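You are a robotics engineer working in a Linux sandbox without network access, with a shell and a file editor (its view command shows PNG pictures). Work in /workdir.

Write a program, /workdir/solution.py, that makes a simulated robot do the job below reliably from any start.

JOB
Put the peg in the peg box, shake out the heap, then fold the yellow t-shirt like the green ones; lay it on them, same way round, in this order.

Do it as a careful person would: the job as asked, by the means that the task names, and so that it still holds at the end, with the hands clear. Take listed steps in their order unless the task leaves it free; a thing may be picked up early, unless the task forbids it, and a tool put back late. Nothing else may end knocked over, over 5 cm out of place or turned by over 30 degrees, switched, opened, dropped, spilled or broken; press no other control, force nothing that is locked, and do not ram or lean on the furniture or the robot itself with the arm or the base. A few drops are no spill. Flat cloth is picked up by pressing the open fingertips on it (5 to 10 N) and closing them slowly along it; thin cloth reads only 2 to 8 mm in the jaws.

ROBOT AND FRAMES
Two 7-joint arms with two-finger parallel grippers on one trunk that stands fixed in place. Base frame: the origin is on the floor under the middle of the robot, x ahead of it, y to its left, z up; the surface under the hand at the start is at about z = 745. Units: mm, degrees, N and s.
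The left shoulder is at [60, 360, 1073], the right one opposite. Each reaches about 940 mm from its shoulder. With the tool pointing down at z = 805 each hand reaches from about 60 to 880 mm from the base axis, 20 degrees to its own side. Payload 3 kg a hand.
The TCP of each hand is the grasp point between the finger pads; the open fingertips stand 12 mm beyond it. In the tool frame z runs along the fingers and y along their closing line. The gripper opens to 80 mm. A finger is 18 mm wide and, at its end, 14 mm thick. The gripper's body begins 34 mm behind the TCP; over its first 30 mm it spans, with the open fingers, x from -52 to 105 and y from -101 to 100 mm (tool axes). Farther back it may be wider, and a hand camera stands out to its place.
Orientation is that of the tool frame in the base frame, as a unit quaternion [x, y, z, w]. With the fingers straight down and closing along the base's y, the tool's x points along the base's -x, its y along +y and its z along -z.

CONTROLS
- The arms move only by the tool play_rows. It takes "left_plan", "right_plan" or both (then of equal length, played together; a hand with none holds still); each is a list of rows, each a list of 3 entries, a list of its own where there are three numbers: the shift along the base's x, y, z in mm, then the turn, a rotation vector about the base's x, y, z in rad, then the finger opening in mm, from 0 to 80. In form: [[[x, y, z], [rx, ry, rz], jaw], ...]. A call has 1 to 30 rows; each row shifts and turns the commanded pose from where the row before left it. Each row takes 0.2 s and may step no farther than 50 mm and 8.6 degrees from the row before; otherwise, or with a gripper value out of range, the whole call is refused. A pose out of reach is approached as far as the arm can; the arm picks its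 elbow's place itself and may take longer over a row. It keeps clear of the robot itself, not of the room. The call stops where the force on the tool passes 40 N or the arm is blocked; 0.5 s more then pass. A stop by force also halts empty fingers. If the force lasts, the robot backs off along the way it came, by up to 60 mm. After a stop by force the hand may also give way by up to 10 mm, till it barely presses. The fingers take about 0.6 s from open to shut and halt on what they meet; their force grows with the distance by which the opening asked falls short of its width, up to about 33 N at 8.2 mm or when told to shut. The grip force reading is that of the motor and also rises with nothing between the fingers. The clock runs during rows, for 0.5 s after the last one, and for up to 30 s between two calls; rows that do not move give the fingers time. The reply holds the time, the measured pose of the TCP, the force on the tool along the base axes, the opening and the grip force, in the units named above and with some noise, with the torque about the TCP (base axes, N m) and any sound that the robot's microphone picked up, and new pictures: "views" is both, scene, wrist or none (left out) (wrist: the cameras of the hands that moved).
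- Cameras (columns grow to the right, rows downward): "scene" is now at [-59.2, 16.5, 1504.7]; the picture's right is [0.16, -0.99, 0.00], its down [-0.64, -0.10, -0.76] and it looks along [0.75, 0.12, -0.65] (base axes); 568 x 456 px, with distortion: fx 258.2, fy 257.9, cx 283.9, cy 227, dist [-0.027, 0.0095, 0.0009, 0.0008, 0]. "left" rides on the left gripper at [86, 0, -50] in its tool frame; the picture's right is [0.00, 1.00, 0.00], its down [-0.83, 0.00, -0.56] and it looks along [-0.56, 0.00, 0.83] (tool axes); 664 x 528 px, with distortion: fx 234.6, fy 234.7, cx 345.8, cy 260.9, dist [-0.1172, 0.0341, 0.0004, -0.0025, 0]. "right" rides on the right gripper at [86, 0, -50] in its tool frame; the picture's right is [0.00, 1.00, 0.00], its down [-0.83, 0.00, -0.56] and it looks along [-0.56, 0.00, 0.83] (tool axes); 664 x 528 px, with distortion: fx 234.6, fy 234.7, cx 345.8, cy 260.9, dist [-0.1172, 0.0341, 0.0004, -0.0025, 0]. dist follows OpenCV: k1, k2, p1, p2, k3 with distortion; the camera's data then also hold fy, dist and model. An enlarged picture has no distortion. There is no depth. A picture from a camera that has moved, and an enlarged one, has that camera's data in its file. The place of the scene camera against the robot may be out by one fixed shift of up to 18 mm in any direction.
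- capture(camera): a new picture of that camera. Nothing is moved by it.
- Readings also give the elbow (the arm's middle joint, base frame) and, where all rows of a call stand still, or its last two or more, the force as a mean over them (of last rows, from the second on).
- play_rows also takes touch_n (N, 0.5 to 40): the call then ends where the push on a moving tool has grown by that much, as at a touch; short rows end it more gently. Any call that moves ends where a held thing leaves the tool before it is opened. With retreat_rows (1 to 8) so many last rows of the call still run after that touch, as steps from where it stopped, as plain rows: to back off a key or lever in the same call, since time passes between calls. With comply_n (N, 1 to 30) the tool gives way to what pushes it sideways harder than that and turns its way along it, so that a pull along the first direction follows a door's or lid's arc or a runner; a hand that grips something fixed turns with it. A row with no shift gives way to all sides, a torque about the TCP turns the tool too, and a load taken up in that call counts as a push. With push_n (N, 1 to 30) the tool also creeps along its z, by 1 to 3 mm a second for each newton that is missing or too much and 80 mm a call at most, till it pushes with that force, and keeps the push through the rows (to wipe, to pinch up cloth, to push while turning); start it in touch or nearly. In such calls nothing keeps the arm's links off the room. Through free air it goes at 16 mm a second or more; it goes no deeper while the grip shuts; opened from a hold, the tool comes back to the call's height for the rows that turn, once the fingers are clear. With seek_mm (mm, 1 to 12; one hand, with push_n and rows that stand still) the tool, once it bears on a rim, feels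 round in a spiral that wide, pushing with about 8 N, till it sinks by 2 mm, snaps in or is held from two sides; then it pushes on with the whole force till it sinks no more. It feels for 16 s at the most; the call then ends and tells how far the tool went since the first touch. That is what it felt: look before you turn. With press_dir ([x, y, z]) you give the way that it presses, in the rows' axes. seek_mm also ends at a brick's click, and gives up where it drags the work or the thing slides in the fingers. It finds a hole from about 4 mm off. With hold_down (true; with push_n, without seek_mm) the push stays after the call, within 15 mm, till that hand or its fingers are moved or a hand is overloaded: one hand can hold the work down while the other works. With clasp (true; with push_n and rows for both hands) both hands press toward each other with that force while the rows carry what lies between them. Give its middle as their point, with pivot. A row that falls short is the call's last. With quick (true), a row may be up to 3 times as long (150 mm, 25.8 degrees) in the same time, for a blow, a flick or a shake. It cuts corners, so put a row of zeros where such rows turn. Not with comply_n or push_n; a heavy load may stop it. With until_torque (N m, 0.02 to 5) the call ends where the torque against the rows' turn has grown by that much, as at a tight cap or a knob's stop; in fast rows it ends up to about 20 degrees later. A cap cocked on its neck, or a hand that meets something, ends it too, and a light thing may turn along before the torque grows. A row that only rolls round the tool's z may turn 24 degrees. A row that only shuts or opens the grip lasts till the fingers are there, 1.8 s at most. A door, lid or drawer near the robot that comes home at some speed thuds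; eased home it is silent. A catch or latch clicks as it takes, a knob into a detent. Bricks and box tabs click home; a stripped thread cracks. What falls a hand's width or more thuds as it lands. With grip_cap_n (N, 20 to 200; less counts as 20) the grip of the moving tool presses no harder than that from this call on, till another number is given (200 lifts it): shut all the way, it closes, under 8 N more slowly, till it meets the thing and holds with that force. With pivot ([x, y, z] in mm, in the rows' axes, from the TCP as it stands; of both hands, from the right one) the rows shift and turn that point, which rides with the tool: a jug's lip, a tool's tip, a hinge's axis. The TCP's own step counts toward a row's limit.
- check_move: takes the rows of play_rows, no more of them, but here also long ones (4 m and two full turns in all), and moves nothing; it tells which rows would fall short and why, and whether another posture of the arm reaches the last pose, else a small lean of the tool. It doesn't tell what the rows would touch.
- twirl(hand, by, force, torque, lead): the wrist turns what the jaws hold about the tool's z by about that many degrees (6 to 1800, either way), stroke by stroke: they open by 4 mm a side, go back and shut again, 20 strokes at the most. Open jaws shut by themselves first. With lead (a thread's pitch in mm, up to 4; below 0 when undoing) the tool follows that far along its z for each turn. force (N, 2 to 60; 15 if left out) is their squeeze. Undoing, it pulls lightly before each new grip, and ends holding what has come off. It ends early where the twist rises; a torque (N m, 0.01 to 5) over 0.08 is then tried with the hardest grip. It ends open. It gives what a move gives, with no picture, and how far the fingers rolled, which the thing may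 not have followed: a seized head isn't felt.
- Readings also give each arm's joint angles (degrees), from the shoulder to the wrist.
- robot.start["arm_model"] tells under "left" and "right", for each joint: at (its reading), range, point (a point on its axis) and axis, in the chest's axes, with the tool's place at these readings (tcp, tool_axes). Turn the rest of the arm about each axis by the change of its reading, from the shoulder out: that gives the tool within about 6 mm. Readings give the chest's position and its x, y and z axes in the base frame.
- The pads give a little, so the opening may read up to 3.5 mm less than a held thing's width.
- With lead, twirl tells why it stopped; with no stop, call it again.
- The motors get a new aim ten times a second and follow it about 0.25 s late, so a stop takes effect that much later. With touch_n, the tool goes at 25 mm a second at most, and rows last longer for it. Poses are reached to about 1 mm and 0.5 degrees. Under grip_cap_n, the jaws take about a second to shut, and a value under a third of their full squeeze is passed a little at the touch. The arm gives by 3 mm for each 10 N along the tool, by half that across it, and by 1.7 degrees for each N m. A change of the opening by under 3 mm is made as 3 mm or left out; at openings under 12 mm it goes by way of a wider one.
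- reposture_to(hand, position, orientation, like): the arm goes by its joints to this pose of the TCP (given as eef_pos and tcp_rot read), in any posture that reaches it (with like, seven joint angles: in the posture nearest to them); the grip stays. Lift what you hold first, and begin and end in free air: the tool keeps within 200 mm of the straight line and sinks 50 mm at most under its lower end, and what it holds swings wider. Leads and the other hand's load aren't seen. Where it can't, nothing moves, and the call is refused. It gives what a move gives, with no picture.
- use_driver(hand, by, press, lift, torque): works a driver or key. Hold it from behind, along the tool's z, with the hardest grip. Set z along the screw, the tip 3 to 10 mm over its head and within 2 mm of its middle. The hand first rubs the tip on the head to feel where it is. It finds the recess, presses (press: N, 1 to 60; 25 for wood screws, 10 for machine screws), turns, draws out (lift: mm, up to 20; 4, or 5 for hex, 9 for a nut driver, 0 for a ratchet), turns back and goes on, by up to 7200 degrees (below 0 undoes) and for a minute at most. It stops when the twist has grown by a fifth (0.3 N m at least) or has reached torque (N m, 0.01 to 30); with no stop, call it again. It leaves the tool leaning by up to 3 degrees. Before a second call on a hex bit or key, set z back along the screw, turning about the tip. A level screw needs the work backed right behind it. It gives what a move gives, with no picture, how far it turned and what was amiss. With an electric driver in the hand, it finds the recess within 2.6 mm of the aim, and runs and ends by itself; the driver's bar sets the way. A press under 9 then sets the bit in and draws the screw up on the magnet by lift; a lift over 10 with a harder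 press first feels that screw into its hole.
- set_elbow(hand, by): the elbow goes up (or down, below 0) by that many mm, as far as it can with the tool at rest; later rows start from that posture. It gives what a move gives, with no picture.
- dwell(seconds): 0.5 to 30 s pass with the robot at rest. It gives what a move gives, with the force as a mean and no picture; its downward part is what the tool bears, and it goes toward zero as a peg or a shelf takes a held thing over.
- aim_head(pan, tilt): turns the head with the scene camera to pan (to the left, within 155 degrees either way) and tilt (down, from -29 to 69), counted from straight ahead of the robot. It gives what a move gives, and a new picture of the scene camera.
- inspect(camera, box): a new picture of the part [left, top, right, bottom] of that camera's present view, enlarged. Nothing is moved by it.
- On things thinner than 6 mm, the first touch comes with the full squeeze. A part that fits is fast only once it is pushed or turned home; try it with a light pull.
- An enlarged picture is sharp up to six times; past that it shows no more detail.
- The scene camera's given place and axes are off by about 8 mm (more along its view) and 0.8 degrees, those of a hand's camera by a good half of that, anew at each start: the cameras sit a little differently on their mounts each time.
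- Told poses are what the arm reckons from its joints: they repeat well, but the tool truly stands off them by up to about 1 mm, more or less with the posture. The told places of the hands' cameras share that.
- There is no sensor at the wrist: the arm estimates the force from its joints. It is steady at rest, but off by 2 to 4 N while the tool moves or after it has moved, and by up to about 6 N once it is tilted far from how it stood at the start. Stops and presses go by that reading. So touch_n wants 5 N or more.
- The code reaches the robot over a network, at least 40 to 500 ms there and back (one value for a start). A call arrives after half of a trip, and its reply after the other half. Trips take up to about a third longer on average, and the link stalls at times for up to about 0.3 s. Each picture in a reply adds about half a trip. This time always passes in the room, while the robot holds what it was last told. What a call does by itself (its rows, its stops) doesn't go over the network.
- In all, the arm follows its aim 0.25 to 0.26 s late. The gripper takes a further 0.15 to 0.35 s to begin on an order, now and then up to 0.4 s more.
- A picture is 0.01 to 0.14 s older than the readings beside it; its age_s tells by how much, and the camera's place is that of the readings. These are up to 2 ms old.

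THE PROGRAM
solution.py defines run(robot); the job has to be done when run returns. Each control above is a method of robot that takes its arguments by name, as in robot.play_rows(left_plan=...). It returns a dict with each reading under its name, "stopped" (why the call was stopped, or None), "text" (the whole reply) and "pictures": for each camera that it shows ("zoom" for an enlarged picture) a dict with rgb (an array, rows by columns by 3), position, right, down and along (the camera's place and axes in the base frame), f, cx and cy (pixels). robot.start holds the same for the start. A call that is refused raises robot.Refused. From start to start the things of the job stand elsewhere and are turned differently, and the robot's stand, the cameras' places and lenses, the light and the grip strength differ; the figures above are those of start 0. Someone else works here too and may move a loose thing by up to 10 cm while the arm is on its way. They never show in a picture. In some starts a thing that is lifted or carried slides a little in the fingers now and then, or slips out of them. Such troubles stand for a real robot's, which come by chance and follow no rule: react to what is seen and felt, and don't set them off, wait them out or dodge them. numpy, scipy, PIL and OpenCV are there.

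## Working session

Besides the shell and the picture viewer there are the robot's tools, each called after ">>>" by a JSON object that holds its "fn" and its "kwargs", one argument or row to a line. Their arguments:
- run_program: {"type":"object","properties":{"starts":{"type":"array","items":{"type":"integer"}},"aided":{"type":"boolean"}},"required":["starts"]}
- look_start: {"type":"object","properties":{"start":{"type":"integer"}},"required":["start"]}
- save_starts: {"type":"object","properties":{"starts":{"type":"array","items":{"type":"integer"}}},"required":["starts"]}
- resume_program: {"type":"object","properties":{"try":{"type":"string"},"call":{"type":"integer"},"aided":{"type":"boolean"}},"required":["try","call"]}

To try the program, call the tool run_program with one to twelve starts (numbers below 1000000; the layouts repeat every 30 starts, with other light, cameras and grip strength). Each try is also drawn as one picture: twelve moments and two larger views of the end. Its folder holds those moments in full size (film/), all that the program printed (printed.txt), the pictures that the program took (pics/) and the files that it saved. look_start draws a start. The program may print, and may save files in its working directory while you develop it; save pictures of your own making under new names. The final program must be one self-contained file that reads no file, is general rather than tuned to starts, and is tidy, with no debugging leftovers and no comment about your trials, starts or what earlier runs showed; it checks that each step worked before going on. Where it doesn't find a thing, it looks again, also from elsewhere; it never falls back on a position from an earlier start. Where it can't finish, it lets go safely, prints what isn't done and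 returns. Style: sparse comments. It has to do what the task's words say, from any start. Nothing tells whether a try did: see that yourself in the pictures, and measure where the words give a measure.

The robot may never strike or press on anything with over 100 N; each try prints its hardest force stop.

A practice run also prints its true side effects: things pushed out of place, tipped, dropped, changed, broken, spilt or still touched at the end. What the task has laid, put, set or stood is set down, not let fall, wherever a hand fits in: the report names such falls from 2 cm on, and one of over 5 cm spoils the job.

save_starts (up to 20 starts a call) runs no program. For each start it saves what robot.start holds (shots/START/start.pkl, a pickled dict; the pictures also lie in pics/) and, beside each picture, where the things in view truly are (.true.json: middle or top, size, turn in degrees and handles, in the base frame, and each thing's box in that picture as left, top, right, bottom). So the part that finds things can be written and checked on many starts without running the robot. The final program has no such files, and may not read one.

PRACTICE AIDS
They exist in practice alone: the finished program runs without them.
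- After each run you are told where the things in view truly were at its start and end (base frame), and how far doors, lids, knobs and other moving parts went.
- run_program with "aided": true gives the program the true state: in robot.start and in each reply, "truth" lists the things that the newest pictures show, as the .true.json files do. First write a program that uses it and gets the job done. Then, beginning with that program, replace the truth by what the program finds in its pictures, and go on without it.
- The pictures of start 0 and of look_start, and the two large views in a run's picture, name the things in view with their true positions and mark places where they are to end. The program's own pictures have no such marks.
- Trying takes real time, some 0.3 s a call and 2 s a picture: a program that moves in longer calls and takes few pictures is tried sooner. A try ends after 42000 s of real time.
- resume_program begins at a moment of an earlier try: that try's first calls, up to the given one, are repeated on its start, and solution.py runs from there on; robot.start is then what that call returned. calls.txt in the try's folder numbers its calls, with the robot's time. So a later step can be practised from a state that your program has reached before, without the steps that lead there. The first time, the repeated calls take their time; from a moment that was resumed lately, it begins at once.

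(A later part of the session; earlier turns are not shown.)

```bash
cd /workdir; ls; ls dev; cat dev/mk.sh; cat dev/p1_arms.py
```

```text
dev
out
pics
runs
shots
solution.py
start0
base.py
d1.py
d2.py
dbg.py
e1.py
e2.py
e3.py
e4.py
e5.py
fake.py
lg.sh
mk.sh
mock.py
p1_arms.py
p2_vision.py
p3_peg.py
p4_cloth.py
pv.py
sheet.py
t1.py
t10.py
t2.py
t3.py
t4.py
t5.py
t6.py
t7.py
t8.py
t9.py
cd /workdir; cat dev/p1_arms.py dev/p2_vision.py > dev/base.py
cat dev/p1_arms.py dev/p2_vision.py dev/p3_peg.py "$@" > solution.py; python3 -c "import solution"
import math
import numpy as np
import cv2
from scipy import ndimage as ndi
from scipy.optimize import least_squares
from scipy.spatial.transform import Rotation as Rot

HANDS = ("left", "right")
SIDE = {"left": 1, "right": -1}
OTHER = {"left": "right", "right": "left"}
SHOULDER = {h: np.array([60.0, 360.0 * SIDE[h], 1073.0]) for h in HANDS}
DOWN = Rot.from_quat([0, 1, 0, 0])
TABLE = 745.0
TIP = 12.0
STILL = [0.0, 0.0, 0.0]


def unit(v):
    v = np.asarray(v, float)
    return v / max(np.linalg.norm(v), 1e-9)


def dist(a, b):
    return float(np.linalg.norm(np.subtract(a, b)))


def heading(v):
    return math.degrees(math.atan2(v[1], v[0]))


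def toward(deg):
    return np.array([math.cos(math.radians(deg)), math.sin(math.radians(deg))])


def nearest(angle, to, period=360.0):
    return to + (angle - to + period / 2) % period - period / 2


def rotation(pose):
    """A pose is x, y, z, yaw and the lean of the fingertips toward x and y."""
    return Rot.from_rotvec(np.radians([pose[5], -pose[4], 0])) * Rot.from_euler("z", pose[3], degrees=True) * DOWN


def stretch_of(hand, pose):
    """Distance from shoulder to wrist; the arm is straight at 719 mm."""
    z = rotation(pose).apply([0, 0, 1])
    d = pose[:3] - 207 * z - SHOULDER[hand]
    return np.linalg.norm(d - 88 * unit(d - (d @ z) * z))


def pose_at(hand, xy, z, yaw, lean=(0, 0), level=False):
    """The pose, leaned outward or inward as the reach requires; level keeps both fingers at one height."""
    pose = np.array([xy[0], xy[1], z, yaw, lean[0], lean[1]], float)
    out = unit(pose[:2] - SHOULDER[hand][:2])
    if level:
        out = toward(nearest(yaw, heading(out), 180))
    for _ in range(40):
        stretch = stretch_of(hand, pose)
        if 230 < stretch < 700 or np.linalg.norm(pose[4:]) > (30 if level else 52):
            break
        pose[4:] += 2 * out * np.sign(stretch - 500)
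    return pose


def tips_at(hand, xy, z, yaw, lean=(0, 0), opening=0, level=False):
    """The pose with the fingertips at xy and their lowest edge at height z."""
    pose = pose_at(hand, xy, z + TIP, yaw, lean, level)
    x, y, along = rotation(pose).as_matrix().T
    pose[:3] = np.r_[xy, z + 9 * abs(x[2]) + (opening / 2 + 14) * abs(y[2])] - TIP * along
    return pose


def shifted(pose, xy=(0, 0), z=0):
    return pose + np.r_[xy, z, 0, 0, 0]


def easy_yaw(hand, xy, yaw, period=180):
    """Of the equivalent yaws, the one nearest to the middle of the wrist's range."""
    return nearest(yaw, heading(xy[:2] - SHOULDER[hand][:2]) - 45 * SIDE[hand], period)


class Stuck(Exception):
    """The job can't go on."""


class Arms:
    def __init__(self, robot):
        self.robot = robot
        self.last = robot.start
        self.jaw = {h: 0.0 if self.last[h + "_finger_force"] > 5 else min(80.0, self.opening(h)) for h in HANDS}
        self.mount = dict.fromkeys(HANDS)
        self.arrived = True

    def opening(self, hand):
        return self.last[hand + "_opening"]

    def force(self, hand):
        return np.array(self.last[hand + "_wrist_force"], float)

    def pose(self, hand):
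        p = np.array(self.last[hand + "_eef_pos"], float)
        rot = Rot.from_quat(self.last[hand + "_tcp_rot"])
        z = rot.apply([0, 0, 1])
        lean = unit(z[:2]) * math.degrees(math.acos(np.clip(-z[2], -1, 1)))
        x = Rot.from_rotvec(np.radians([-lean[1], lean[0], 0])).apply(rot.apply([-1, 0, 0]))
        return np.array([*p, easy_yaw(hand, p, heading(x), 360), *lean])

    def picture(self, hand):
        """The hand's picture in the last reply, with its camera's place corrected."""
        pic, pose = self.last["pictures"][hand], self.pose(hand)
        if self.mount[hand] is None and self.opening(hand) > 70:
            self.mount[hand] = mount_error(pic, pose, self.opening(hand))
        if self.mount[hand] is None:
            return pic
        return dict(pic, position=pic["position"] + rotation(pose).apply(self.mount[hand]))

    def look(self, hand, xy, height, yaw=0, first=(), also=None):
        step = {hand: viewpoint(hand, xy, height, yaw), **(also or {})}
        self.move(*first, step, {"wait": 1}, views="wrist")
        return self.picture(hand)

    def holds(self, hand):
        return self.jaw[hand] == 0 and self.opening(hand) > 0.6

    def tidy(self):
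        """Bring back up an elbow that has swung far to one side."""
        for hand in HANDS:
            if abs(self.last[hand + "_joint angles"][2]) > 35:
                pose = self.pose(hand)
                swing = -heading(pose[:3] - SHOULDER[hand])
                try:
                    self.last = self.robot.reposture_to(
                        hand=hand, position=self.last[hand + "_eef_pos"], orientation=self.last[hand + "_tcp_rot"],
                        like=[swing, -10, 0, 130, 0, 60, float(swing + pose[3])])
                except self.robot.Refused:
                    pass

    def raised(self, hand, z):
        pose = self.pose(hand)
        pose[2] = max(pose[2], z)
        return pose

    def move(self, *steps, speed=80.0, **options):
        """Each step maps hands to poses; it may also hold 'jaw', 'speed' and 'wait'."""
        hands = [h for h in HANDS if any(h in s or h in s.get("jaw", {}) for s in steps)]
        now = {h: self.pose(h) for h in hands}
        plans = {h: [] for h in hands}
        for step in steps:
            self.jaw.update(step.get("jaw", {}))
            goal = {h: np.asarray(step.get(h, now[h]), float) for h in hands}
            v = step.get("speed", speed)
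            n = step.get("wait", 1)
            for h in hands:
                d = goal[h] - now[h]
                turn = abs(d[3]) + np.linalg.norm(d[4:]) * 1.5
                n = max(n, math.ceil(np.linalg.norm(d[:3]) / v), math.ceil(turn / (18 if v > 48 else 8)))
            for h in hands:
                way = np.linspace(now[h], goal[h], n + 1)
                for a, b in zip(way, way[1:]):
                    turn = (rotation(b) * rotation(a).inv()).as_rotvec()
                    plans[h].append([(b - a)[:3].tolist(), np.round(turn, 9).tolist(), float(self.jaw[h])])
            now = goal
        self.play(plans, **options)
        self.arrived = all(dist(self.pose(h)[:3], now[h][:3]) < 12 for h in hands)
        return self.arrived

    def play(self, plans, views=None, **options):
        n = len(next(iter(plans.values())))
        for i in range(0, n, 30):
            call = {h + "_plan": rows[i:i + 30] for h, rows in plans.items()}
            if any(np.linalg.norm(r[0]) > 49.5 or np.linalg.norm(r[1]) > 0.148 for rows in call.values() for r in rows):
                call["quick"] = True
            if views:
                call["views"] = views
            self.last = self.robot.play_rows(**call, **options)
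            if self.last["stopped"] or "out of reach" in self.last["text"]:
                break
```

```bash
cd /workdir; cat dev/p2_vision.py
```

```text
LENGTH, HALF = 423.0, 158.0


def project(pic, pts):
    d = np.asarray(pts, float) - pic["position"]
    z = np.maximum(d @ pic["along"], 1e-3)
    x, y = np.clip(d @ pic["right"] / z, -5, 5), np.clip(d @ pic["down"] / z, -5, 5)
    k1, k2, p1, p2, k3 = pic.get("dist", np.zeros(5))
    r2 = x * x + y * y
    s = 1 + r2 * (k1 + r2 * (k2 + r2 * k3))
    u = x * s + 2 * p1 * x * y + p2 * (r2 + 2 * x * x)
    v = y * s + p1 * (r2 + 2 * y * y) + 2 * p2 * x * y
    return np.stack([pic["cx"] + pic["f"] * u, pic["cy"] + pic.get("fy", pic["f"]) * v], -1)


class Plan:
    """A picture redrawn to scale on the level plane at height z."""

    def __init__(self, pic, z=TABLE, cell=2.0, about=(640, 0), half=(480, 820), place=None):
        self.pic, self.z, self.cell, self.origin = pic, z, cell, np.add(about, half).astype(float)
        grid = self.origin - cell * np.moveaxis(np.indices([int(2 * h / cell) for h in half]), 0, -1)
        world = place(grid) if place else np.dstack([grid, np.full(grid.shape[:2], z)])
        uv = project(pic, world).astype(np.float32)
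        self.rgb = cv2.remap(pic["rgb"], uv[..., 0], uv[..., 1], cv2.INTER_LINEAR)
        self.seen = ((uv > 0) & (uv < np.subtract(pic["rgb"].shape[1::-1], 1))).all(-1)
        smooth = cv2.GaussianBlur(self.rgb.astype(np.float32), (0, 0), 0.8)
        r, g, b = np.moveaxis(np.log(smooth + 6), -1, 0)
        wood_rg, wood_gb, wood_b = wood_colour(pic["rgb"])
        # Colours are taken relative to the table's; a clipped red channel says nothing about hue.
        self.red, self.gold, self.light = r - g - wood_rg, g - b - wood_gb, b - wood_b
        self.red[(smooth[..., 0] > 245) & (self.red < 0) & (self.gold > -0.15)] = 0

    def points(self, mask):
        return self.origin - self.cell * np.argwhere(mask)

    def sample(self, image, pts):
        at = np.moveaxis((self.origin - pts) / self.cell, -1, 0)
        return ndi.map_coordinates(np.asarray(image, float), at, order=1, mode="nearest")

    def yellow(self):
        return self.gold - 1.5 * np.maximum(np.abs(self.red + 0.03) - 0.03, 0) > 0.2

    def blue(self):
        return (self.gold < -0.46) & (self.red < -0.33)

    def green(self):
        return (self.red < -0.48) & (self.gold > -0.3)

    def white(self):
        return (np.abs(self.red + 0.2) < 0.09) & (np.abs(self.gold + 0.3) < 0.16) & (self.light > -0.6)

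    def brown(self):
        return (self.red - 0.6 * self.gold > 0.13) & (self.red > 0)

    def wood(self):
        return (np.abs(self.red - 0.4 * self.gold) < 0.07) & (np.abs(self.gold - 0.03) < 0.17) & (self.light > -0.9)


def wood_colour(rgb):
    px = cv2.resize(rgb, None, fx=0.25, fy=0.25, interpolation=cv2.INTER_AREA).reshape(-1, 3).astype(float)
    r, g, b = np.log(px + 6).T
    wood = (np.abs(r - g - 0.22) < 0.16) & (np.abs(g - b - 0.4) < 0.18) & (g - b > r - g) & (px[:, 0] < 250) & (px[:, 1] > 60)
    if wood.sum() < 50:
        return 0.2, 0.37, 4.7
    return np.median((r - g)[wood]), np.median((g - b)[wood]), np.median(b[wood])


def blobs(mask, least=20):
    """The filled connected parts of a mask, largest first."""
    labels, _ = ndi.label(ndi.binary_opening(mask))
    sizes = np.bincount(labels.ravel())
    return [ndi.binary_fill_holes(labels == k) for k in np.argsort(-sizes)[:13] if k and sizes[k] >= least]


class Rect:
    """The tightest rectangle round some points; axis runs along its length."""

    def __init__(self, pts, cell):
        centre, (a, b), angle = cv2.minAreaRect(pts.astype(np.float32))
        self.pts, self.centre = pts, np.array(centre)
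        self.length, self.width = max(a, b) + cell, min(a, b) + cell
        self.axis = toward(angle if a >= b else angle + 90)
        self.fill = len(pts) * cell ** 2 / (self.length * self.width)


def find_peg(pic, z=TABLE + 20):
    plan = Plan(pic, z)
    for blob in blobs(ndi.binary_closing(ndi.binary_opening(plan.blue(), np.ones((2, 2))), np.ones((3, 3)), 3), 100):
        peg = Rect(plan.points(blob), plan.cell)
        if 45 < peg.length < 120 and peg.width < 55:
            peg.axis = np.linalg.eigh(np.cov(peg.pts.T))[1][:, 1]
            return peg
    return None


def find_box(pic):
    plan = Plan(pic, TABLE + 52)
    for blob in blobs(ndi.binary_closing(plan.white()), 600):
        box = Rect(plan.points(blob), plan.cell)
        if not (85 < box.length < 175 and 60 < box.width < 150 and box.fill > 0.78):
            continue
        ring = ndi.binary_dilation(blob, iterations=8) & ~ndi.binary_dilation(blob, iterations=2)
        if ((plan.red > -0.12) & plan.seen)[ring].mean() > 0.8 and plan.brown()[blob].mean() < 0.04:
            return box
    return None


def find_pile(pic, z=TABLE + 30):
    """The green pile; its axis points from the print to the collar."""
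    plan = Plan(pic, z)
    for blob in blobs(plan.green(), 3000)[:1]:
        hull = np.zeros(blob.shape, np.uint8)
        cv2.fillConvexPoly(hull, cv2.convexHull(np.argwhere(blob)[:, ::-1].astype(np.int32)), 1)
        pile = Rect(plan.points(hull > 0), plan.cell)
        pile.whole = plan.seen[ndi.binary_dilation(hull, iterations=4)].all() and pile.fill > 0.88
        marks = blobs(ndi.binary_erosion(hull, iterations=6) & plan.white() & ~blob | blob & plan.white(), 150)
        pile.mark = plan.points(marks[0]).mean(0) if marks else None
        if marks and (pile.centre - pile.mark) @ pile.axis < 0:
            pile.axis = -pile.axis
        return pile
    return None


def table_corner(pic):
    """The x of the table's near edge and the y of its right one."""
    plan = Plan(pic, cell=4, about=(600, -200), half=(520, 700))
    tops = blobs(ndi.binary_opening(plan.wood() | plan.yellow(), iterations=3), 5000)
    return np.percentile(plan.points(tops[0]), 0.3, axis=0) if tops else None


class Cloth:
    """The yellow shirt's outline in one picture."""

    def __init__(self, pic, about, z=TABLE + 4):
        self.plan = plan = Plan(pic, z, about=about, half=(400, 480))
        yellow = plan.yellow()
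        parts = blobs(yellow, 400)
        self.mask = parts[0] if parts else np.zeros_like(yellow)
        if parts:
            # The print belongs to the shirt, also where it runs over an edge.
            reach = int(40 / plan.cell)
            near = ndi.distance_transform_edt(~self.mask) < reach
            inner = ndi.distance_transform_edt(near) > reach
            self.mask = blobs(ndi.binary_closing(yellow | self.mask | inner & ~plan.wood() & (plan.gold < 0.02)))[0]
        self.pts = plan.points(self.mask)
        self.area = len(self.pts) * plan.cell ** 2
        inside, outside = ndi.distance_transform_edt(self.mask), ndi.distance_transform_edt(~self.mask)
        self.field = ndi.gaussian_filter(np.where(self.mask, inside - 0.5, 0.5 - outside), 0.7) * plan.cell

    def depth(self, pts):
        """How far inside the outline the points lie; negative outside."""
        return self.plan.sample(self.field, np.atleast_2d(pts))

    def outline(self):
        line = max(cv2.findContours(self.mask.astype(np.uint8), cv2.RETR_EXTERNAL, cv2.CHAIN_APPROX_NONE)[0], key=len)
        return self.plan.origin - self.plan.cell * line[:, 0, ::-1]

    def edge(self, start, direction):
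        """How far from start the cloth ends along a direction."""
        steps = np.arange(0, 330.0)
        inside = steps[self.depth(start + np.outer(steps, direction)) > 0]
        return inside.max() if len(inside) else 0.0

    def tip(self, score):
        """The point that scores highest, and the direction into the cloth from there."""
        p = self.pts[np.argsort(score)[-5:]].mean(0)
        return p, unit(self.pts[np.linalg.norm(self.pts - p, axis=1) < 50].mean(0) - p)


class Frame:
    """Shirt coordinates on the table: u across, v from the hem toward the collar."""

    def __init__(self, origin, angle):
        self.origin, self.angle = np.asarray(origin, float), angle
        self.v, self.u = toward(angle), toward(angle - 90)

    def at(self, u, v):
        return self.origin + np.multiply.outer(u, self.u) + np.multiply.outer(v, self.v)

    def local(self, pts):
        return (pts - self.origin) @ self.u, (pts - self.origin) @ self.v


def top_edge(u):
    """The shirt's upper edge, below the line through the tips of its collar."""
    return np.interp(np.abs(u), [0, 25, 45, 56, 70, 140, 230], [-11, -10, -5, 0, -8, -40, -92])


def find_collar(cloth):
    """The frame in which collar and shoulders fit the outline best, and the misfit in mm."""
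    u = np.r_[np.linspace(-150, -80, 6), np.linspace(-70, 70, 21), np.linspace(80, 150, 6)]
    v = top_edge(u)

    def misfit(x):
        frame = Frame(x[:2], x[2])
        body = np.minimum(cloth.depth(frame.at(u[6:-6:4], v[6:-6:4] - 45)) - 15, 0)
        return np.r_[cloth.depth(frame.at(u, v)), 0.3 * body]

    line = cloth.outline()
    seeds = []
    for k in range(0, len(line), 4):
        chord = line[(k + 28) % len(line)] - line[(k - 28) % len(line)]
        for angle in (heading(chord) + 90, heading(chord) - 90):
            x = np.r_[line[k] + 13 * toward(angle), angle]
            seeds.append((np.mean(misfit(x) ** 2), k, x))
    fits = [least_squares(misfit, x, diff_step=None, x_scale=[1, 1, 0.5], max_nfev=20) for _, _, x in sorted(seeds, key=lambda s: s[0])[:10]]
    best = min(fits, key=lambda f: f.cost)
    return Frame(best.x[:2], best.x[2]), math.sqrt(2 * best.cost / len(u))


def fit_shirt(cloth, guess, folded=()):
    """Fit the flat shirt to the outline, leaving out sides that are folded in. Gives its frame and the misfit."""
    u = np.linspace(-75 if -1 in folded else -130, 75 if 1 in folded else 130, 14)
    parts = [(u, top_edge(u)), (u, np.full(14, -LENGTH))]
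    parts += [(np.full(10, s * HALF), np.linspace(15 - LENGTH, -200, 10)) for s in (1, -1) if s not in folded]
    u, v = np.concatenate(parts, axis=1)
    along = np.linspace(20 - LENGTH, -60, 10)

    def misfit(x):
        frame = Frame(x[:2], x[2])
        creases = [cloth.depth(frame.at(np.full(10, s * x[3]), along)) for s in folded if len(folded) == 2]
        return np.concatenate([cloth.depth(frame.at(u, v)), *creases])

    fit = least_squares(misfit, np.r_[guess.origin, guess.angle, 0.6 * HALF], loss="soft_l1", f_scale=4, diff_step=None,
                        x_scale=[1, 1, 0.3, 1], max_nfev=40)
    return Frame(fit.x[:2], fit.x[2]), math.sqrt(np.mean(fit.fun ** 2))


def viewpoint(hand, xy, height, yaw):
    """The pose that puts the hand's camera that high over xy, with its clear field centred there."""
    pose = np.array([0, 0, 0, yaw, *(-17 * toward(yaw))], float)
    pose[:3] = np.array([xy[0], xy[1], TABLE + height]) - rotation(pose).apply([86, 0, -50])
    back = unit(SHOULDER[hand][:2] - pose[:2])
    while stretch_of(hand, pose) > 690:
        pose[:2] += back * height * 0.0175
        pose[4:] -= back
    return pose
def mount_error(pic, pose, opening):
    """How far a hand's camera sits from its told place (tool axes), going by the two black finger pads."""
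    rot = rotation(pose)
    dark = -np.log(pic["rgb"].max(-1).astype(np.float32) + 10)
    box = np.array([[x, opening / 2 + y, z] for x in (-9, 9) for y in (0, 10) for z in (-5, 11)])
    pads, found = [], []
    for side in (1, -1):
        corners = pose[:3] + rot.apply(box * [1, side, 1])
        middle = project(pic, corners.mean(0))
        shape = np.zeros((81, 81), np.float32)
        cv2.fillConvexPoly(shape, cv2.convexHull(np.round(project(pic, corners) - middle + 40).astype(np.int32)), 1)
        edges = cv2.GaussianBlur(shape, (0, 0), 2) - cv2.GaussianBlur(shape, (0, 0), 7)
        score = cv2.matchTemplate(cv2.getRectSubPix(dark, (181, 181), tuple(middle)), edges, cv2.TM_CCORR)
        pads.append(corners.mean(0))
        found.append(middle + cv2.minMaxLoc(score)[3] - 50)
    fit = least_squares(lambda t: (project(pic, pads - rot.apply(t)) - found).ravel(), np.zeros(3))
    return fit.x if fit.cost < 12 and np.linalg.norm(fit.x) < 20 else None
```

```bash
cd /workdir; cat dev/p3_peg.py; cat dev/p4_cloth.py
```

```text
def survey(arms, near):
    """Look for peg and box from above, first at the given spot and then round it."""
    for shift in ((0, 0), (-90, 60), (40, -120), (0, 160), (-160, -160)):
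        pic = arms.look("left", np.add(near, shift), 330, first=[{"left": arms.raised("left", TABLE + 120), "speed": 40}])
        peg, box = find_peg(pic), find_box(pic)
        if peg and box:
            return peg, box
    raise Stuck("the peg or its box can't be seen")


def in_box(peg, box):
    u, v = Frame(box.centre, heading(box.axis)).local(peg.centre)
    return abs(u) < box.width / 2 - 12 and abs(v) < box.length / 2 - 20


def pick_peg(arms, peg, box, wary):
    yaw = easy_yaw("left", peg.centre, heading(peg.axis))
    for _ in range(4):
        aim, yaw = peg.centre, nearest(heading(peg.axis), yaw, 180)
        arms.move({"left": pose_at("left", aim, TABLE + 105, yaw), "jaw": {"left": 38}}, {"wait": 1}, views="wrist")
        peg = find_peg(arms.picture("left"))
        if peg is None:
            return False
        if dist(peg.centre, aim) < 10 and abs(nearest(heading(peg.axis) - yaw, 0, 180)) < 10:
            break
    aim, yaw = peg.centre, nearest(heading(peg.axis), yaw, 180)
    lean = 14 * unit(box.centre - aim) * wary
    if not arms.move({"left": pose_at("left", aim, TABLE + 72, yaw, lean)}, speed=40):
        return False
    arms.move({"left": pose_at("left", aim, TABLE + TIP + 2, yaw, lean)}, speed=10, touch_n=7)
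    grip = arms.pose("left") + [0, 0, 4 * bool(arms.last["stopped"]), 0, 0, 0]
    arms.move({"left": grip}, {"wait": 1}, {"jaw": {"left": 0}}, grip_cap_n=20)
    arms.move({"left": pose_at("left", aim, TABLE + 100, yaw, lean)}, speed=30)
    return arms.opening("left") > 5


def place_peg(arms, box):
    """Set the peg down askew, where the fingers have the most room."""
    held = arms.pose("left")
    yaw = min((easy_yaw("left", box.centre, heading(box.axis) + s) for s in (42, -42)), key=lambda a: abs(a - held[3]))
    box = find_box(arms.look("left", box.centre, 240, yaw)) or find_box(arms.look("left", box.centre, 380))
    if box is None:
        raise Stuck("the peg box can't be seen")
    yaw = min((nearest(heading(box.axis) + s, yaw, 180) for s in (42, -42)), key=lambda a: abs(a - yaw))
    if arms.opening("left") > 5 and arms.move({"left": pose_at("left", box.centre, TABLE + 90, yaw)}, speed=40):
        arms.move({"left": pose_at("left", box.centre, TABLE + 18, yaw)}, speed=10, touch_n=6)
        if arms.pose("left")[2] < TABLE + 62:
            arms.move({"left": arms.pose("left") + [0, 0, 2, 0, 0, 0]}, {"jaw": {"left": arms.opening("left") + 10}})
            arms.move({"left": arms.raised("left", TABLE + 120)}, speed=40, grip_cap_n=200)
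        else:
            return False
    return True


def stow_peg(arms, near):
    for attempt in range(6):
        peg, box = survey(arms, near)
        if in_box(peg, box):
            return box
        near = (peg.centre + box.centre) / 2
        if pick_peg(arms, peg, box, wary=attempt % 2):
            if not any(place_peg(arms, box) for _ in range(3)):
                break
    raise Stuck("the peg won't go into its box")


DRAW = 16.0  # closing fingers draw the cloth toward them by this much
PILE_TOP = TABLE + 42
TUNE = dict(shoulder=150, hem=20, pitch=10, push=10, flip=True, stack_open=50)


class Area:
    """The free part of the table."""

    def __init__(self, near, right, left):
        self.near, self.left = near, min(left, right + 710)
        self.mid = (right + self.left) / 2


def rest(hand):
    return pose_at(hand, (520, 390 * SIDE[hand]), TABLE + 290, -45 * SIDE[hand])


def view_cloth(arms, about, z=TABLE + 4, height=470):
    """Look down on the shirt with both hands empty."""
    for shift in ((0, 0), (80, -120), (-60, 120)):
        first = [{h: arms.raised(h, TABLE + 110) for h in HANDS}]
        also = {"left": rest("left"), "jaw": dict.fromkeys(HANDS, 80)}
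        about = np.add(about, shift)
        cloth = Cloth(arms.look("right", about, height, first=first, also=also), about, z)
        arms.tidy()
        if cloth.area > 8000:
            return cloth
    raise Stuck("the yellow t-shirt can't be seen")


def pinch_pose(hand, xy, z, yaw, lean, opening):
    """At the limits of the reach the hand also turns, so that it can lean with its fingers level."""
    radial = nearest(heading(xy - SHOULDER[hand][:2]), yaw, 180)
    for turn in range(0, 50, 8):
        turn = np.clip(radial - yaw, -turn, turn)
        turned = Rot.from_euler("z", turn, degrees=True).apply(np.r_[lean, 0])[:2]
        pose = tips_at(hand, xy, z, yaw + turn, turned, opening, level=True)
        if 222 < stretch_of(hand, pose) < 706:
            break
    return pose


def pinch(arms, spots, opening=40, push=7):
    """Press the open fingertips on the cloth and shut them; spots gives each hand its xy, yaw and lean."""
    low = {h: pinch_pose(h, xy, TABLE + 12, yaw, lean, opening) for h, (xy, yaw, lean) in spots.items()}
    up = {h: arms.raised(h, TABLE + 90) for h in spots}
    over = {h: shifted(low[h], z=60) for h in spots}
    if not arms.move({**up, "jaw": dict.fromkeys(spots, opening)}, over, {**low, "speed": 30}):
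        return False
    rows = [[[0, 0, -8], STILL, opening], [STILL, STILL, opening], [STILL, STILL, opening], [STILL, STILL, 0]]
    arms.play(dict.fromkeys(spots, rows), push_n=push)
    arms.jaw.update(dict.fromkeys(spots, 0))
    return all(arms.holds(h) for h in spots)


def let_go(arms, onward, opening=40):
    """Open the hands and draw them up and on, each along its own direction."""
    away = {h: shifted(arms.pose(h), 18 * np.asarray(way), 8) for h, way in onward.items()}
    clear = {h: shifted(away[h], 10 * np.asarray(way), 70) for h, way in onward.items()}
    arms.move({"jaw": dict.fromkeys(onward, opening)}, away, clear, speed=40)


def put_down(arms):
    """Lower whatever cloth is held to just above the table, and let go."""
    held = [h for h in HANDS if arms.holds(h)]
    if held:
        arms.move({h: pose_at(h, arms.pose(h), min(arms.pose(h)[2], PILE_TOP + 45), arms.pose(h)[3]) for h in held}, speed=45)
    let_go(arms, dict.fromkeys(HANDS, (0, 0)))


def shake(poses, times=2):
    low = {h: shifted(p, z=-70) for h, p in poses.items()}
    return [{**low, "speed": 140}, {**poses, "speed": 140}] * times


def lifted(arms, hands, by):
    return {h: pose_at(h, arms.pose(h), arms.pose(h)[2] + by, arms.pose(h)[3], arms.pose(h)[4:]) for h in hands}


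def abreast(frame, v, z, gap, roll=0, pitch=0):
    """Both hands side by side in a frame that points away from the robot, closing along it."""
    return {h: tips_at(h, frame.at(-SIDE[h] * gap / 2, v), z, frame.angle - 90 * SIDE[h], SIDE[h] * roll * frame.u + pitch * frame.v)
            for h in HANDS}


def spots_abreast(points, roll=0, pitch=0):
    frame = Frame((0, 0), heading(points["left"] - points["right"]) - 90)
    return {h: (points[h], frame.angle - 90 * SIDE[h], SIDE[h] * roll * frame.u + pitch * frame.v) for h in HANDS}


def tips(arms, hand):
    pose = arms.pose(hand)
    return (pose[:3] + rotation(pose).apply([0, 0, TIP]))[:2]


def span(arms):
    return dist(tips(arms, "left"), tips(arms, "right"))


def pinch_tip(arms, hand, cloth, score):
    tip, inward = cloth.tip(score)
    return pinch(arms, {hand: (tip + 14 * inward, easy_yaw(hand, tip, heading(inward)), (0, 0))})


def trail(arms, start, end, height):
    """Shake what the right hand holds, then trail it over the table so that its lowest tip lies last."""
    top = {"right": pose_at("right", start, TABLE + height, 80)}
    arms.move(lifted(arms, ["right"], 150), top, *shake(top), {"right": pose_at("right", end, TABLE + 45, 80), "speed": 65})
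    return arms.holds("right")


def open_heap(arms, area, cloth):
    """Take the heap by its top and shake it out. Gives where it was let go."""
    top = cloth.pts[np.argmax(cloth.depth(cloth.pts) - np.linalg.norm(cloth.pts - cloth.pts.mean(0), axis=1))]
    for z in (70, 45):
        over = {"right": pose_at("right", top, TABLE + 155, 45), "jaw": {"right": 50}}
        arms.move(over, {"right": pose_at("right", top, TABLE + z, 45), "speed": 40}, {"jaw": {"right": 0}})
        if arms.holds("right"):
            break
    else:
        pinch(arms, {"right": (top, 45, (0, 0))})
    end = np.array([610, area.mid + 210])
    held = arms.holds("right") and trail(arms, (630, area.mid - 190), end, 470)
    put_down(arms)
    return end if held else None


def spread(arms, area):
    """The right hand holds a tip. Take the farthest one with the left, shake, and lay the cloth down between them."""
    start, end = np.array([660, area.mid + 250]), np.array([470, area.mid - 260])
    if not trail(arms, start, end, 545):
        return False
    about = start + 0.3 * (end - start)
    for _ in range(3):
        pic = arms.look("left", about + (0, 50), 380, -90, [{"left": arms.raised("left", TABLE + 110)}], {"jaw": {"left": 80}})
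        cloth = Cloth(pic, about)
        if cloth.area > 5000 and pinch_tip(arms, "left", cloth, np.linalg.norm(cloth.pts - end, axis=1) * (cloth.pts[:, 1] > end[1])):
            break
    else:
        return False
    frame, gap = Frame((0, area.mid), 0), span(arms)
    x = max(420, area.near + 70)
    high = abreast(frame, x, TABLE + 385, gap)
    arms.move(lifted(arms, HANDS, 90), high, *shake(high, 3), abreast(frame, x, TABLE + 305, gap),
              {**abreast(frame, x + 310, TABLE + 20, gap), "speed": 60})
    held = all(arms.holds(h) for h in HANDS)
    let_go(arms, dict.fromkeys(HANDS, (1, 0)))
    return held


def lay_flat(arms, area, collar):
    """Take the shirt by its shoulders, shake it and lay it down, collar toward the robot. Gives its likely frame."""
    u = TUNE["shoulder"]
    right, left = sorted((collar.at(s * u, top_edge(u) - 8) for s in (1, -1)), key=lambda p: p[1])
    if left[1] - right[1] < u or not pinch(arms, spots_abreast({"left": left, "right": right})):
        return None
    y = min(0, area.left - 245)
    x = max(area.near + 75, np.clip(380 + 0.7 * y, 325, 380))
    frame, gap, drop = Frame((x, y), 0), span(arms), LENGTH + top_edge(u) - 25
    high = abreast(frame, drop, TABLE + drop + 95, gap)
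    arms.move(lifted(arms, HANDS, 150), high, *shake(high, 3), abreast(frame, drop + 35, TABLE + drop + 15, gap), {"wait": 1})
    note(arms, "hang")
    arms.move(abreast(frame, 25, TABLE + 25, gap), {**abreast(frame, 0, TABLE + 8, gap), "speed": 30}, speed=48)
    held = all(arms.holds(h) for h in HANDS)
    let_go(arms, dict.fromkeys(HANDS, (-1, 0)))
    return Frame(frame.at(0, drop - LENGTH), 180) if held else None


def sleeve_tip(cloth, frame, side):
    u, v = frame.local(cloth.pts)
    return cloth.tip(side * u + 0.3 * v)[0]


def shake_out(arms, area, heap):
    """End with the shirt flat and face down. Gives its outline and its frame."""
    middle = np.array([590, area.mid])
    cloth, score = view_cloth(arms, heap, TABLE + 25, 380), None
    for _ in range(6):
        if score is None:
            end = open_heap(arms, area, cloth)
            cloth = view_cloth(arms, middle)
            if end is None:
                continue
            score = np.linalg.norm(cloth.pts - end, axis=1)
        if not (pinch_tip(arms, "right", cloth, score) and spread(arms, area)):
            put_down(arms)
        cloth = view_cloth(arms, middle)
        score = -cloth.pts[:, 1]
        for _ in range(3):
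            collar, misfit = find_collar(cloth)
            note(arms, "collar", collar.origin, collar.angle, misfit)
            if misfit > 3.8:
                break
            guess = lay_flat(arms, area, collar)
            if guess is None:
                put_down(arms)
            cloth = view_cloth(arms, guess.at(0, -LENGTH / 2) if guess else middle)
            score = -cloth.pts[:, 1]
            if guess is None:
                continue
            frame, misfit = fit_shirt(cloth, guess)
            sleeves = [abs(frame.local(sleeve_tip(cloth, frame, s))[0]) for s in (1, -1)]
            printed = (ndi.binary_erosion(cloth.mask, iterations=8) & cloth.plan.white()).sum() * 4
            note(arms, "flat", frame.origin, frame.angle, misfit, sleeves, printed)
            if printed > 600:
                score = cloth.pts[:, 1]
                break
            if misfit < 12 and min(sleeves) > HALF + 15:
                return cloth, frame
    raise Stuck("the t-shirt won't lie flat")


def fold_side(arms, cloth, frame, side, half, pull=0.0):
    """Fold one side in along a line that far from the middle, after pulling the shirt toward that side."""
    near = "left" if side > 0 else "right"
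    far, out, yaw = OTHER[near], side * frame.u, frame.angle - 180
    waist = frame.at(0, 50 - LENGTH)
    spot = {near: sleeve_tip(cloth, frame, side) - 12 * out - 6 * frame.v, far: waist + (cloth.edge(waist, out) - 6) * out}
    if not pinch(arms, {h: (spot[h], yaw, (0, 0)) for h in HANDS}):
        put_down(arms)
        return False
    radius = {h: (spot[h] - frame.origin) @ out - DRAW - half - 3 for h in HANDS}
    twist = {h: arms.pose(h)[3] - yaw for h in HANDS}

    def on_arc(hand, angle, lean=0):
        c, s = toward(angle)
        xy = spot[hand] + (pull + radius[hand] * (c - 1)) * out
        return tips_at(hand, xy, TABLE + 3 + 0.8 * radius[hand] * s + angle / 16, yaw + twist[hand] * c, lean * out)

    steps = []
    if pull:
        steps.append({h: shifted(on_arc(h, 50), -pull * out) for h in HANDS})
    steps += [{near: on_arc(near, min(a, 140), -a / 12), far: on_arc(far, a)} for a in (50, 80, 110, 140, 180)]
    arms.move(*steps, speed=45)
    note(arms, "side")
    let_go(arms, {far: -out}, 30)
    arms.move({far: pose_at(far, (560, arms.pose(far)[1] - side * 240), TABLE + 200, yaw)},
              {near: on_arc(near, 160, 5), "speed": 45}, {near: on_arc(near, 180, 20), "speed": 45})
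    note(arms, "sleeve")
    let_go(arms, {near: -out}, 30)
    return True


def fold_length(arms, cloth, frame, half):
    """Fold the hem over onto the shoulders."""
    ahead, gap = Frame(frame.origin, frame.angle - 180), 2 * (half - 22)
    way = 1 if TUNE["flip"] else -1
    lines = {h: ahead.at(-SIDE[h] * gap / 2, LENGTH / 2) for h in HANDS}
    spot = {h: lines[h] + way * (cloth.edge(lines[h], way * ahead.v) - 8) * ahead.v for h in HANDS}
    if not pinch(arms, spots_abreast(spot, roll=10), push=9):
        put_down(arms)
        return False
    start = ahead.local((spot["left"] + spot["right"]) / 2)[1]
    pull = max(0, 385 - frame.origin[0] - DRAW) if way > 0 else 0
    end = pull + 2 * DRAW + 8 + TUNE["hem"] if way > 0 else LENGTH - 2 * DRAW - 8 + TUNE["hem"] - 10
    middle, radius = (start + pull + end) / 2, (start + pull - end) / 2
    steps = [abreast(ahead, start + pull, TABLE + 12, gap, 10)]
    for angle in (25, 50, 75, 100, 125, 150, 168, 180):
        c, s = toward(angle)
        steps.append(abreast(ahead, middle + radius * c, TABLE + 8 + 0.75 * abs(radius) * s + angle / 15, gap, 10, way * max(0, angle - 100) / 4))
    arms.move(*steps, speed=45)
    note(arms, "length")
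    let_go(arms, dict.fromkeys(HANDS, -way * ahead.v))
    return True


def fold(arms, area, cloth, frame, width):
    half, done = width / 2, []
    for side in (1, -1):
        for _ in range(3):
            # The left hand must reach the right side's lower end afterwards.
            corner = frame.at(6 - HALF, 50 - LENGTH) - SHOULDER["left"][:2]
            short = -corner[1] - DRAW - math.sqrt(max(845 ** 2 - corner[0] ** 2, 0))
            pull = np.clip(short, 0, max(0, area.left - half - 40 - frame.origin[1])) if side > 0 and short > 10 else 0
            folded = fold_side(arms, cloth, frame, side, half, pull)
            if folded:
                done.append(side)
                frame = Frame(frame.at(side * (DRAW + pull), 0), frame.angle)
            cloth = view_cloth(arms, frame.at(0, -LENGTH / 2))
            frame, misfit = fit_shirt(cloth, frame, done)
            note(arms, "folded", side, folded, pull, frame.origin, frame.angle, misfit,
                 [[cloth.edge(frame.at(0, v), s * frame.u) for v in (-50, -130, -210, -300, -400)] for s in (1, -1)])
            if folded:
                break
        else:
            raise Stuck("a side of the t-shirt can't be picked up")
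    for _ in range(3):
        folded = fold_length(arms, cloth, frame, half)
        cloth = view_cloth(arms, frame.at(0, -LENGTH / 2), TABLE + 10)
        if folded:
            return cloth
        frame, _ = fit_shirt(cloth, frame, done)
    raise Stuck("the hem can't be picked up")


def view_pile(arms, about):
    for shift in ((0, 0), (0, 0), (60, -120), (0, 240)):
        about = np.add(about, shift)
        pile = find_pile(arms.look("left", about, 400, also={"right": rest("right")}))
        if pile and pile.whole and pile.mark is not None:
            return pile
        about = pile.centre if pile else about
    raise Stuck("the green t-shirts can't be seen")


def stack(arms, cloth, pile):
    """Take the folded shirt by its collar end, let it hang, and lay it on the pile from the near edge on."""
    packet = Rect(cloth.pts, 2)
    here = Frame(packet.centre, nearest(heading(packet.axis), 0, 90))
    u, v = here.local(cloth.pts)
    way = 1 if TUNE["flip"] else -1
    gap, length = np.ptp(u) - 50, np.ptp(v)
    note(arms, "packet", packet.centre, here.angle, np.ptp(u), length, packet.fill)
    gap = np.clip(gap, 135, 160)
    lines = {h: here.at(-SIDE[h] * gap / 2, 0) for h in HANDS}
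    opening = TUNE["stack_open"]
    spot = {h: lines[h] - way * (cloth.edge(lines[h], -way * here.v) - opening / 2 + 10) * here.v for h in HANDS}
    if not pinch(arms, spots_abreast(spot, 10, way * TUNE["pitch"]), opening, TUNE["push"]):
        put_down(arms)
        return False
    note(arms, "grip")
    grip = here.local((spot["left"] + spot["right"]) / 2)[1]
    drop = length - opening
    there = Frame(pile.centre, heading(pile.axis))
    end = length / 2 - opening + 5
    arms.move(abreast(here, grip + way * 20, TABLE + 90, gap, 10), abreast(here, grip + way * 110, TABLE + drop + 10, gap, 10),
              abreast(here, grip + way * 130, PILE_TOP + drop + 60, gap, 10), speed=45)
    note(arms, "lifted")
    steps = [abreast(there, end - drop - 10, PILE_TOP + drop + 50, gap, 10, -20), {"wait": 1}]
    for back, up in ((1.05, 1.0), (0.75, 0.85), (0.45, 0.6), (0.2, 0.3), (0.07, 0.1), (0, 0)):
        steps.append(abreast(there, end - back * drop, PILE_TOP + 10 + up * drop, gap, 10, 10 * up - 30))
    arms.move(*steps, speed=45)
    note(arms, "laid")
    let_go(arms, dict.fromkeys(HANDS, there.v), 50)
    return True
```

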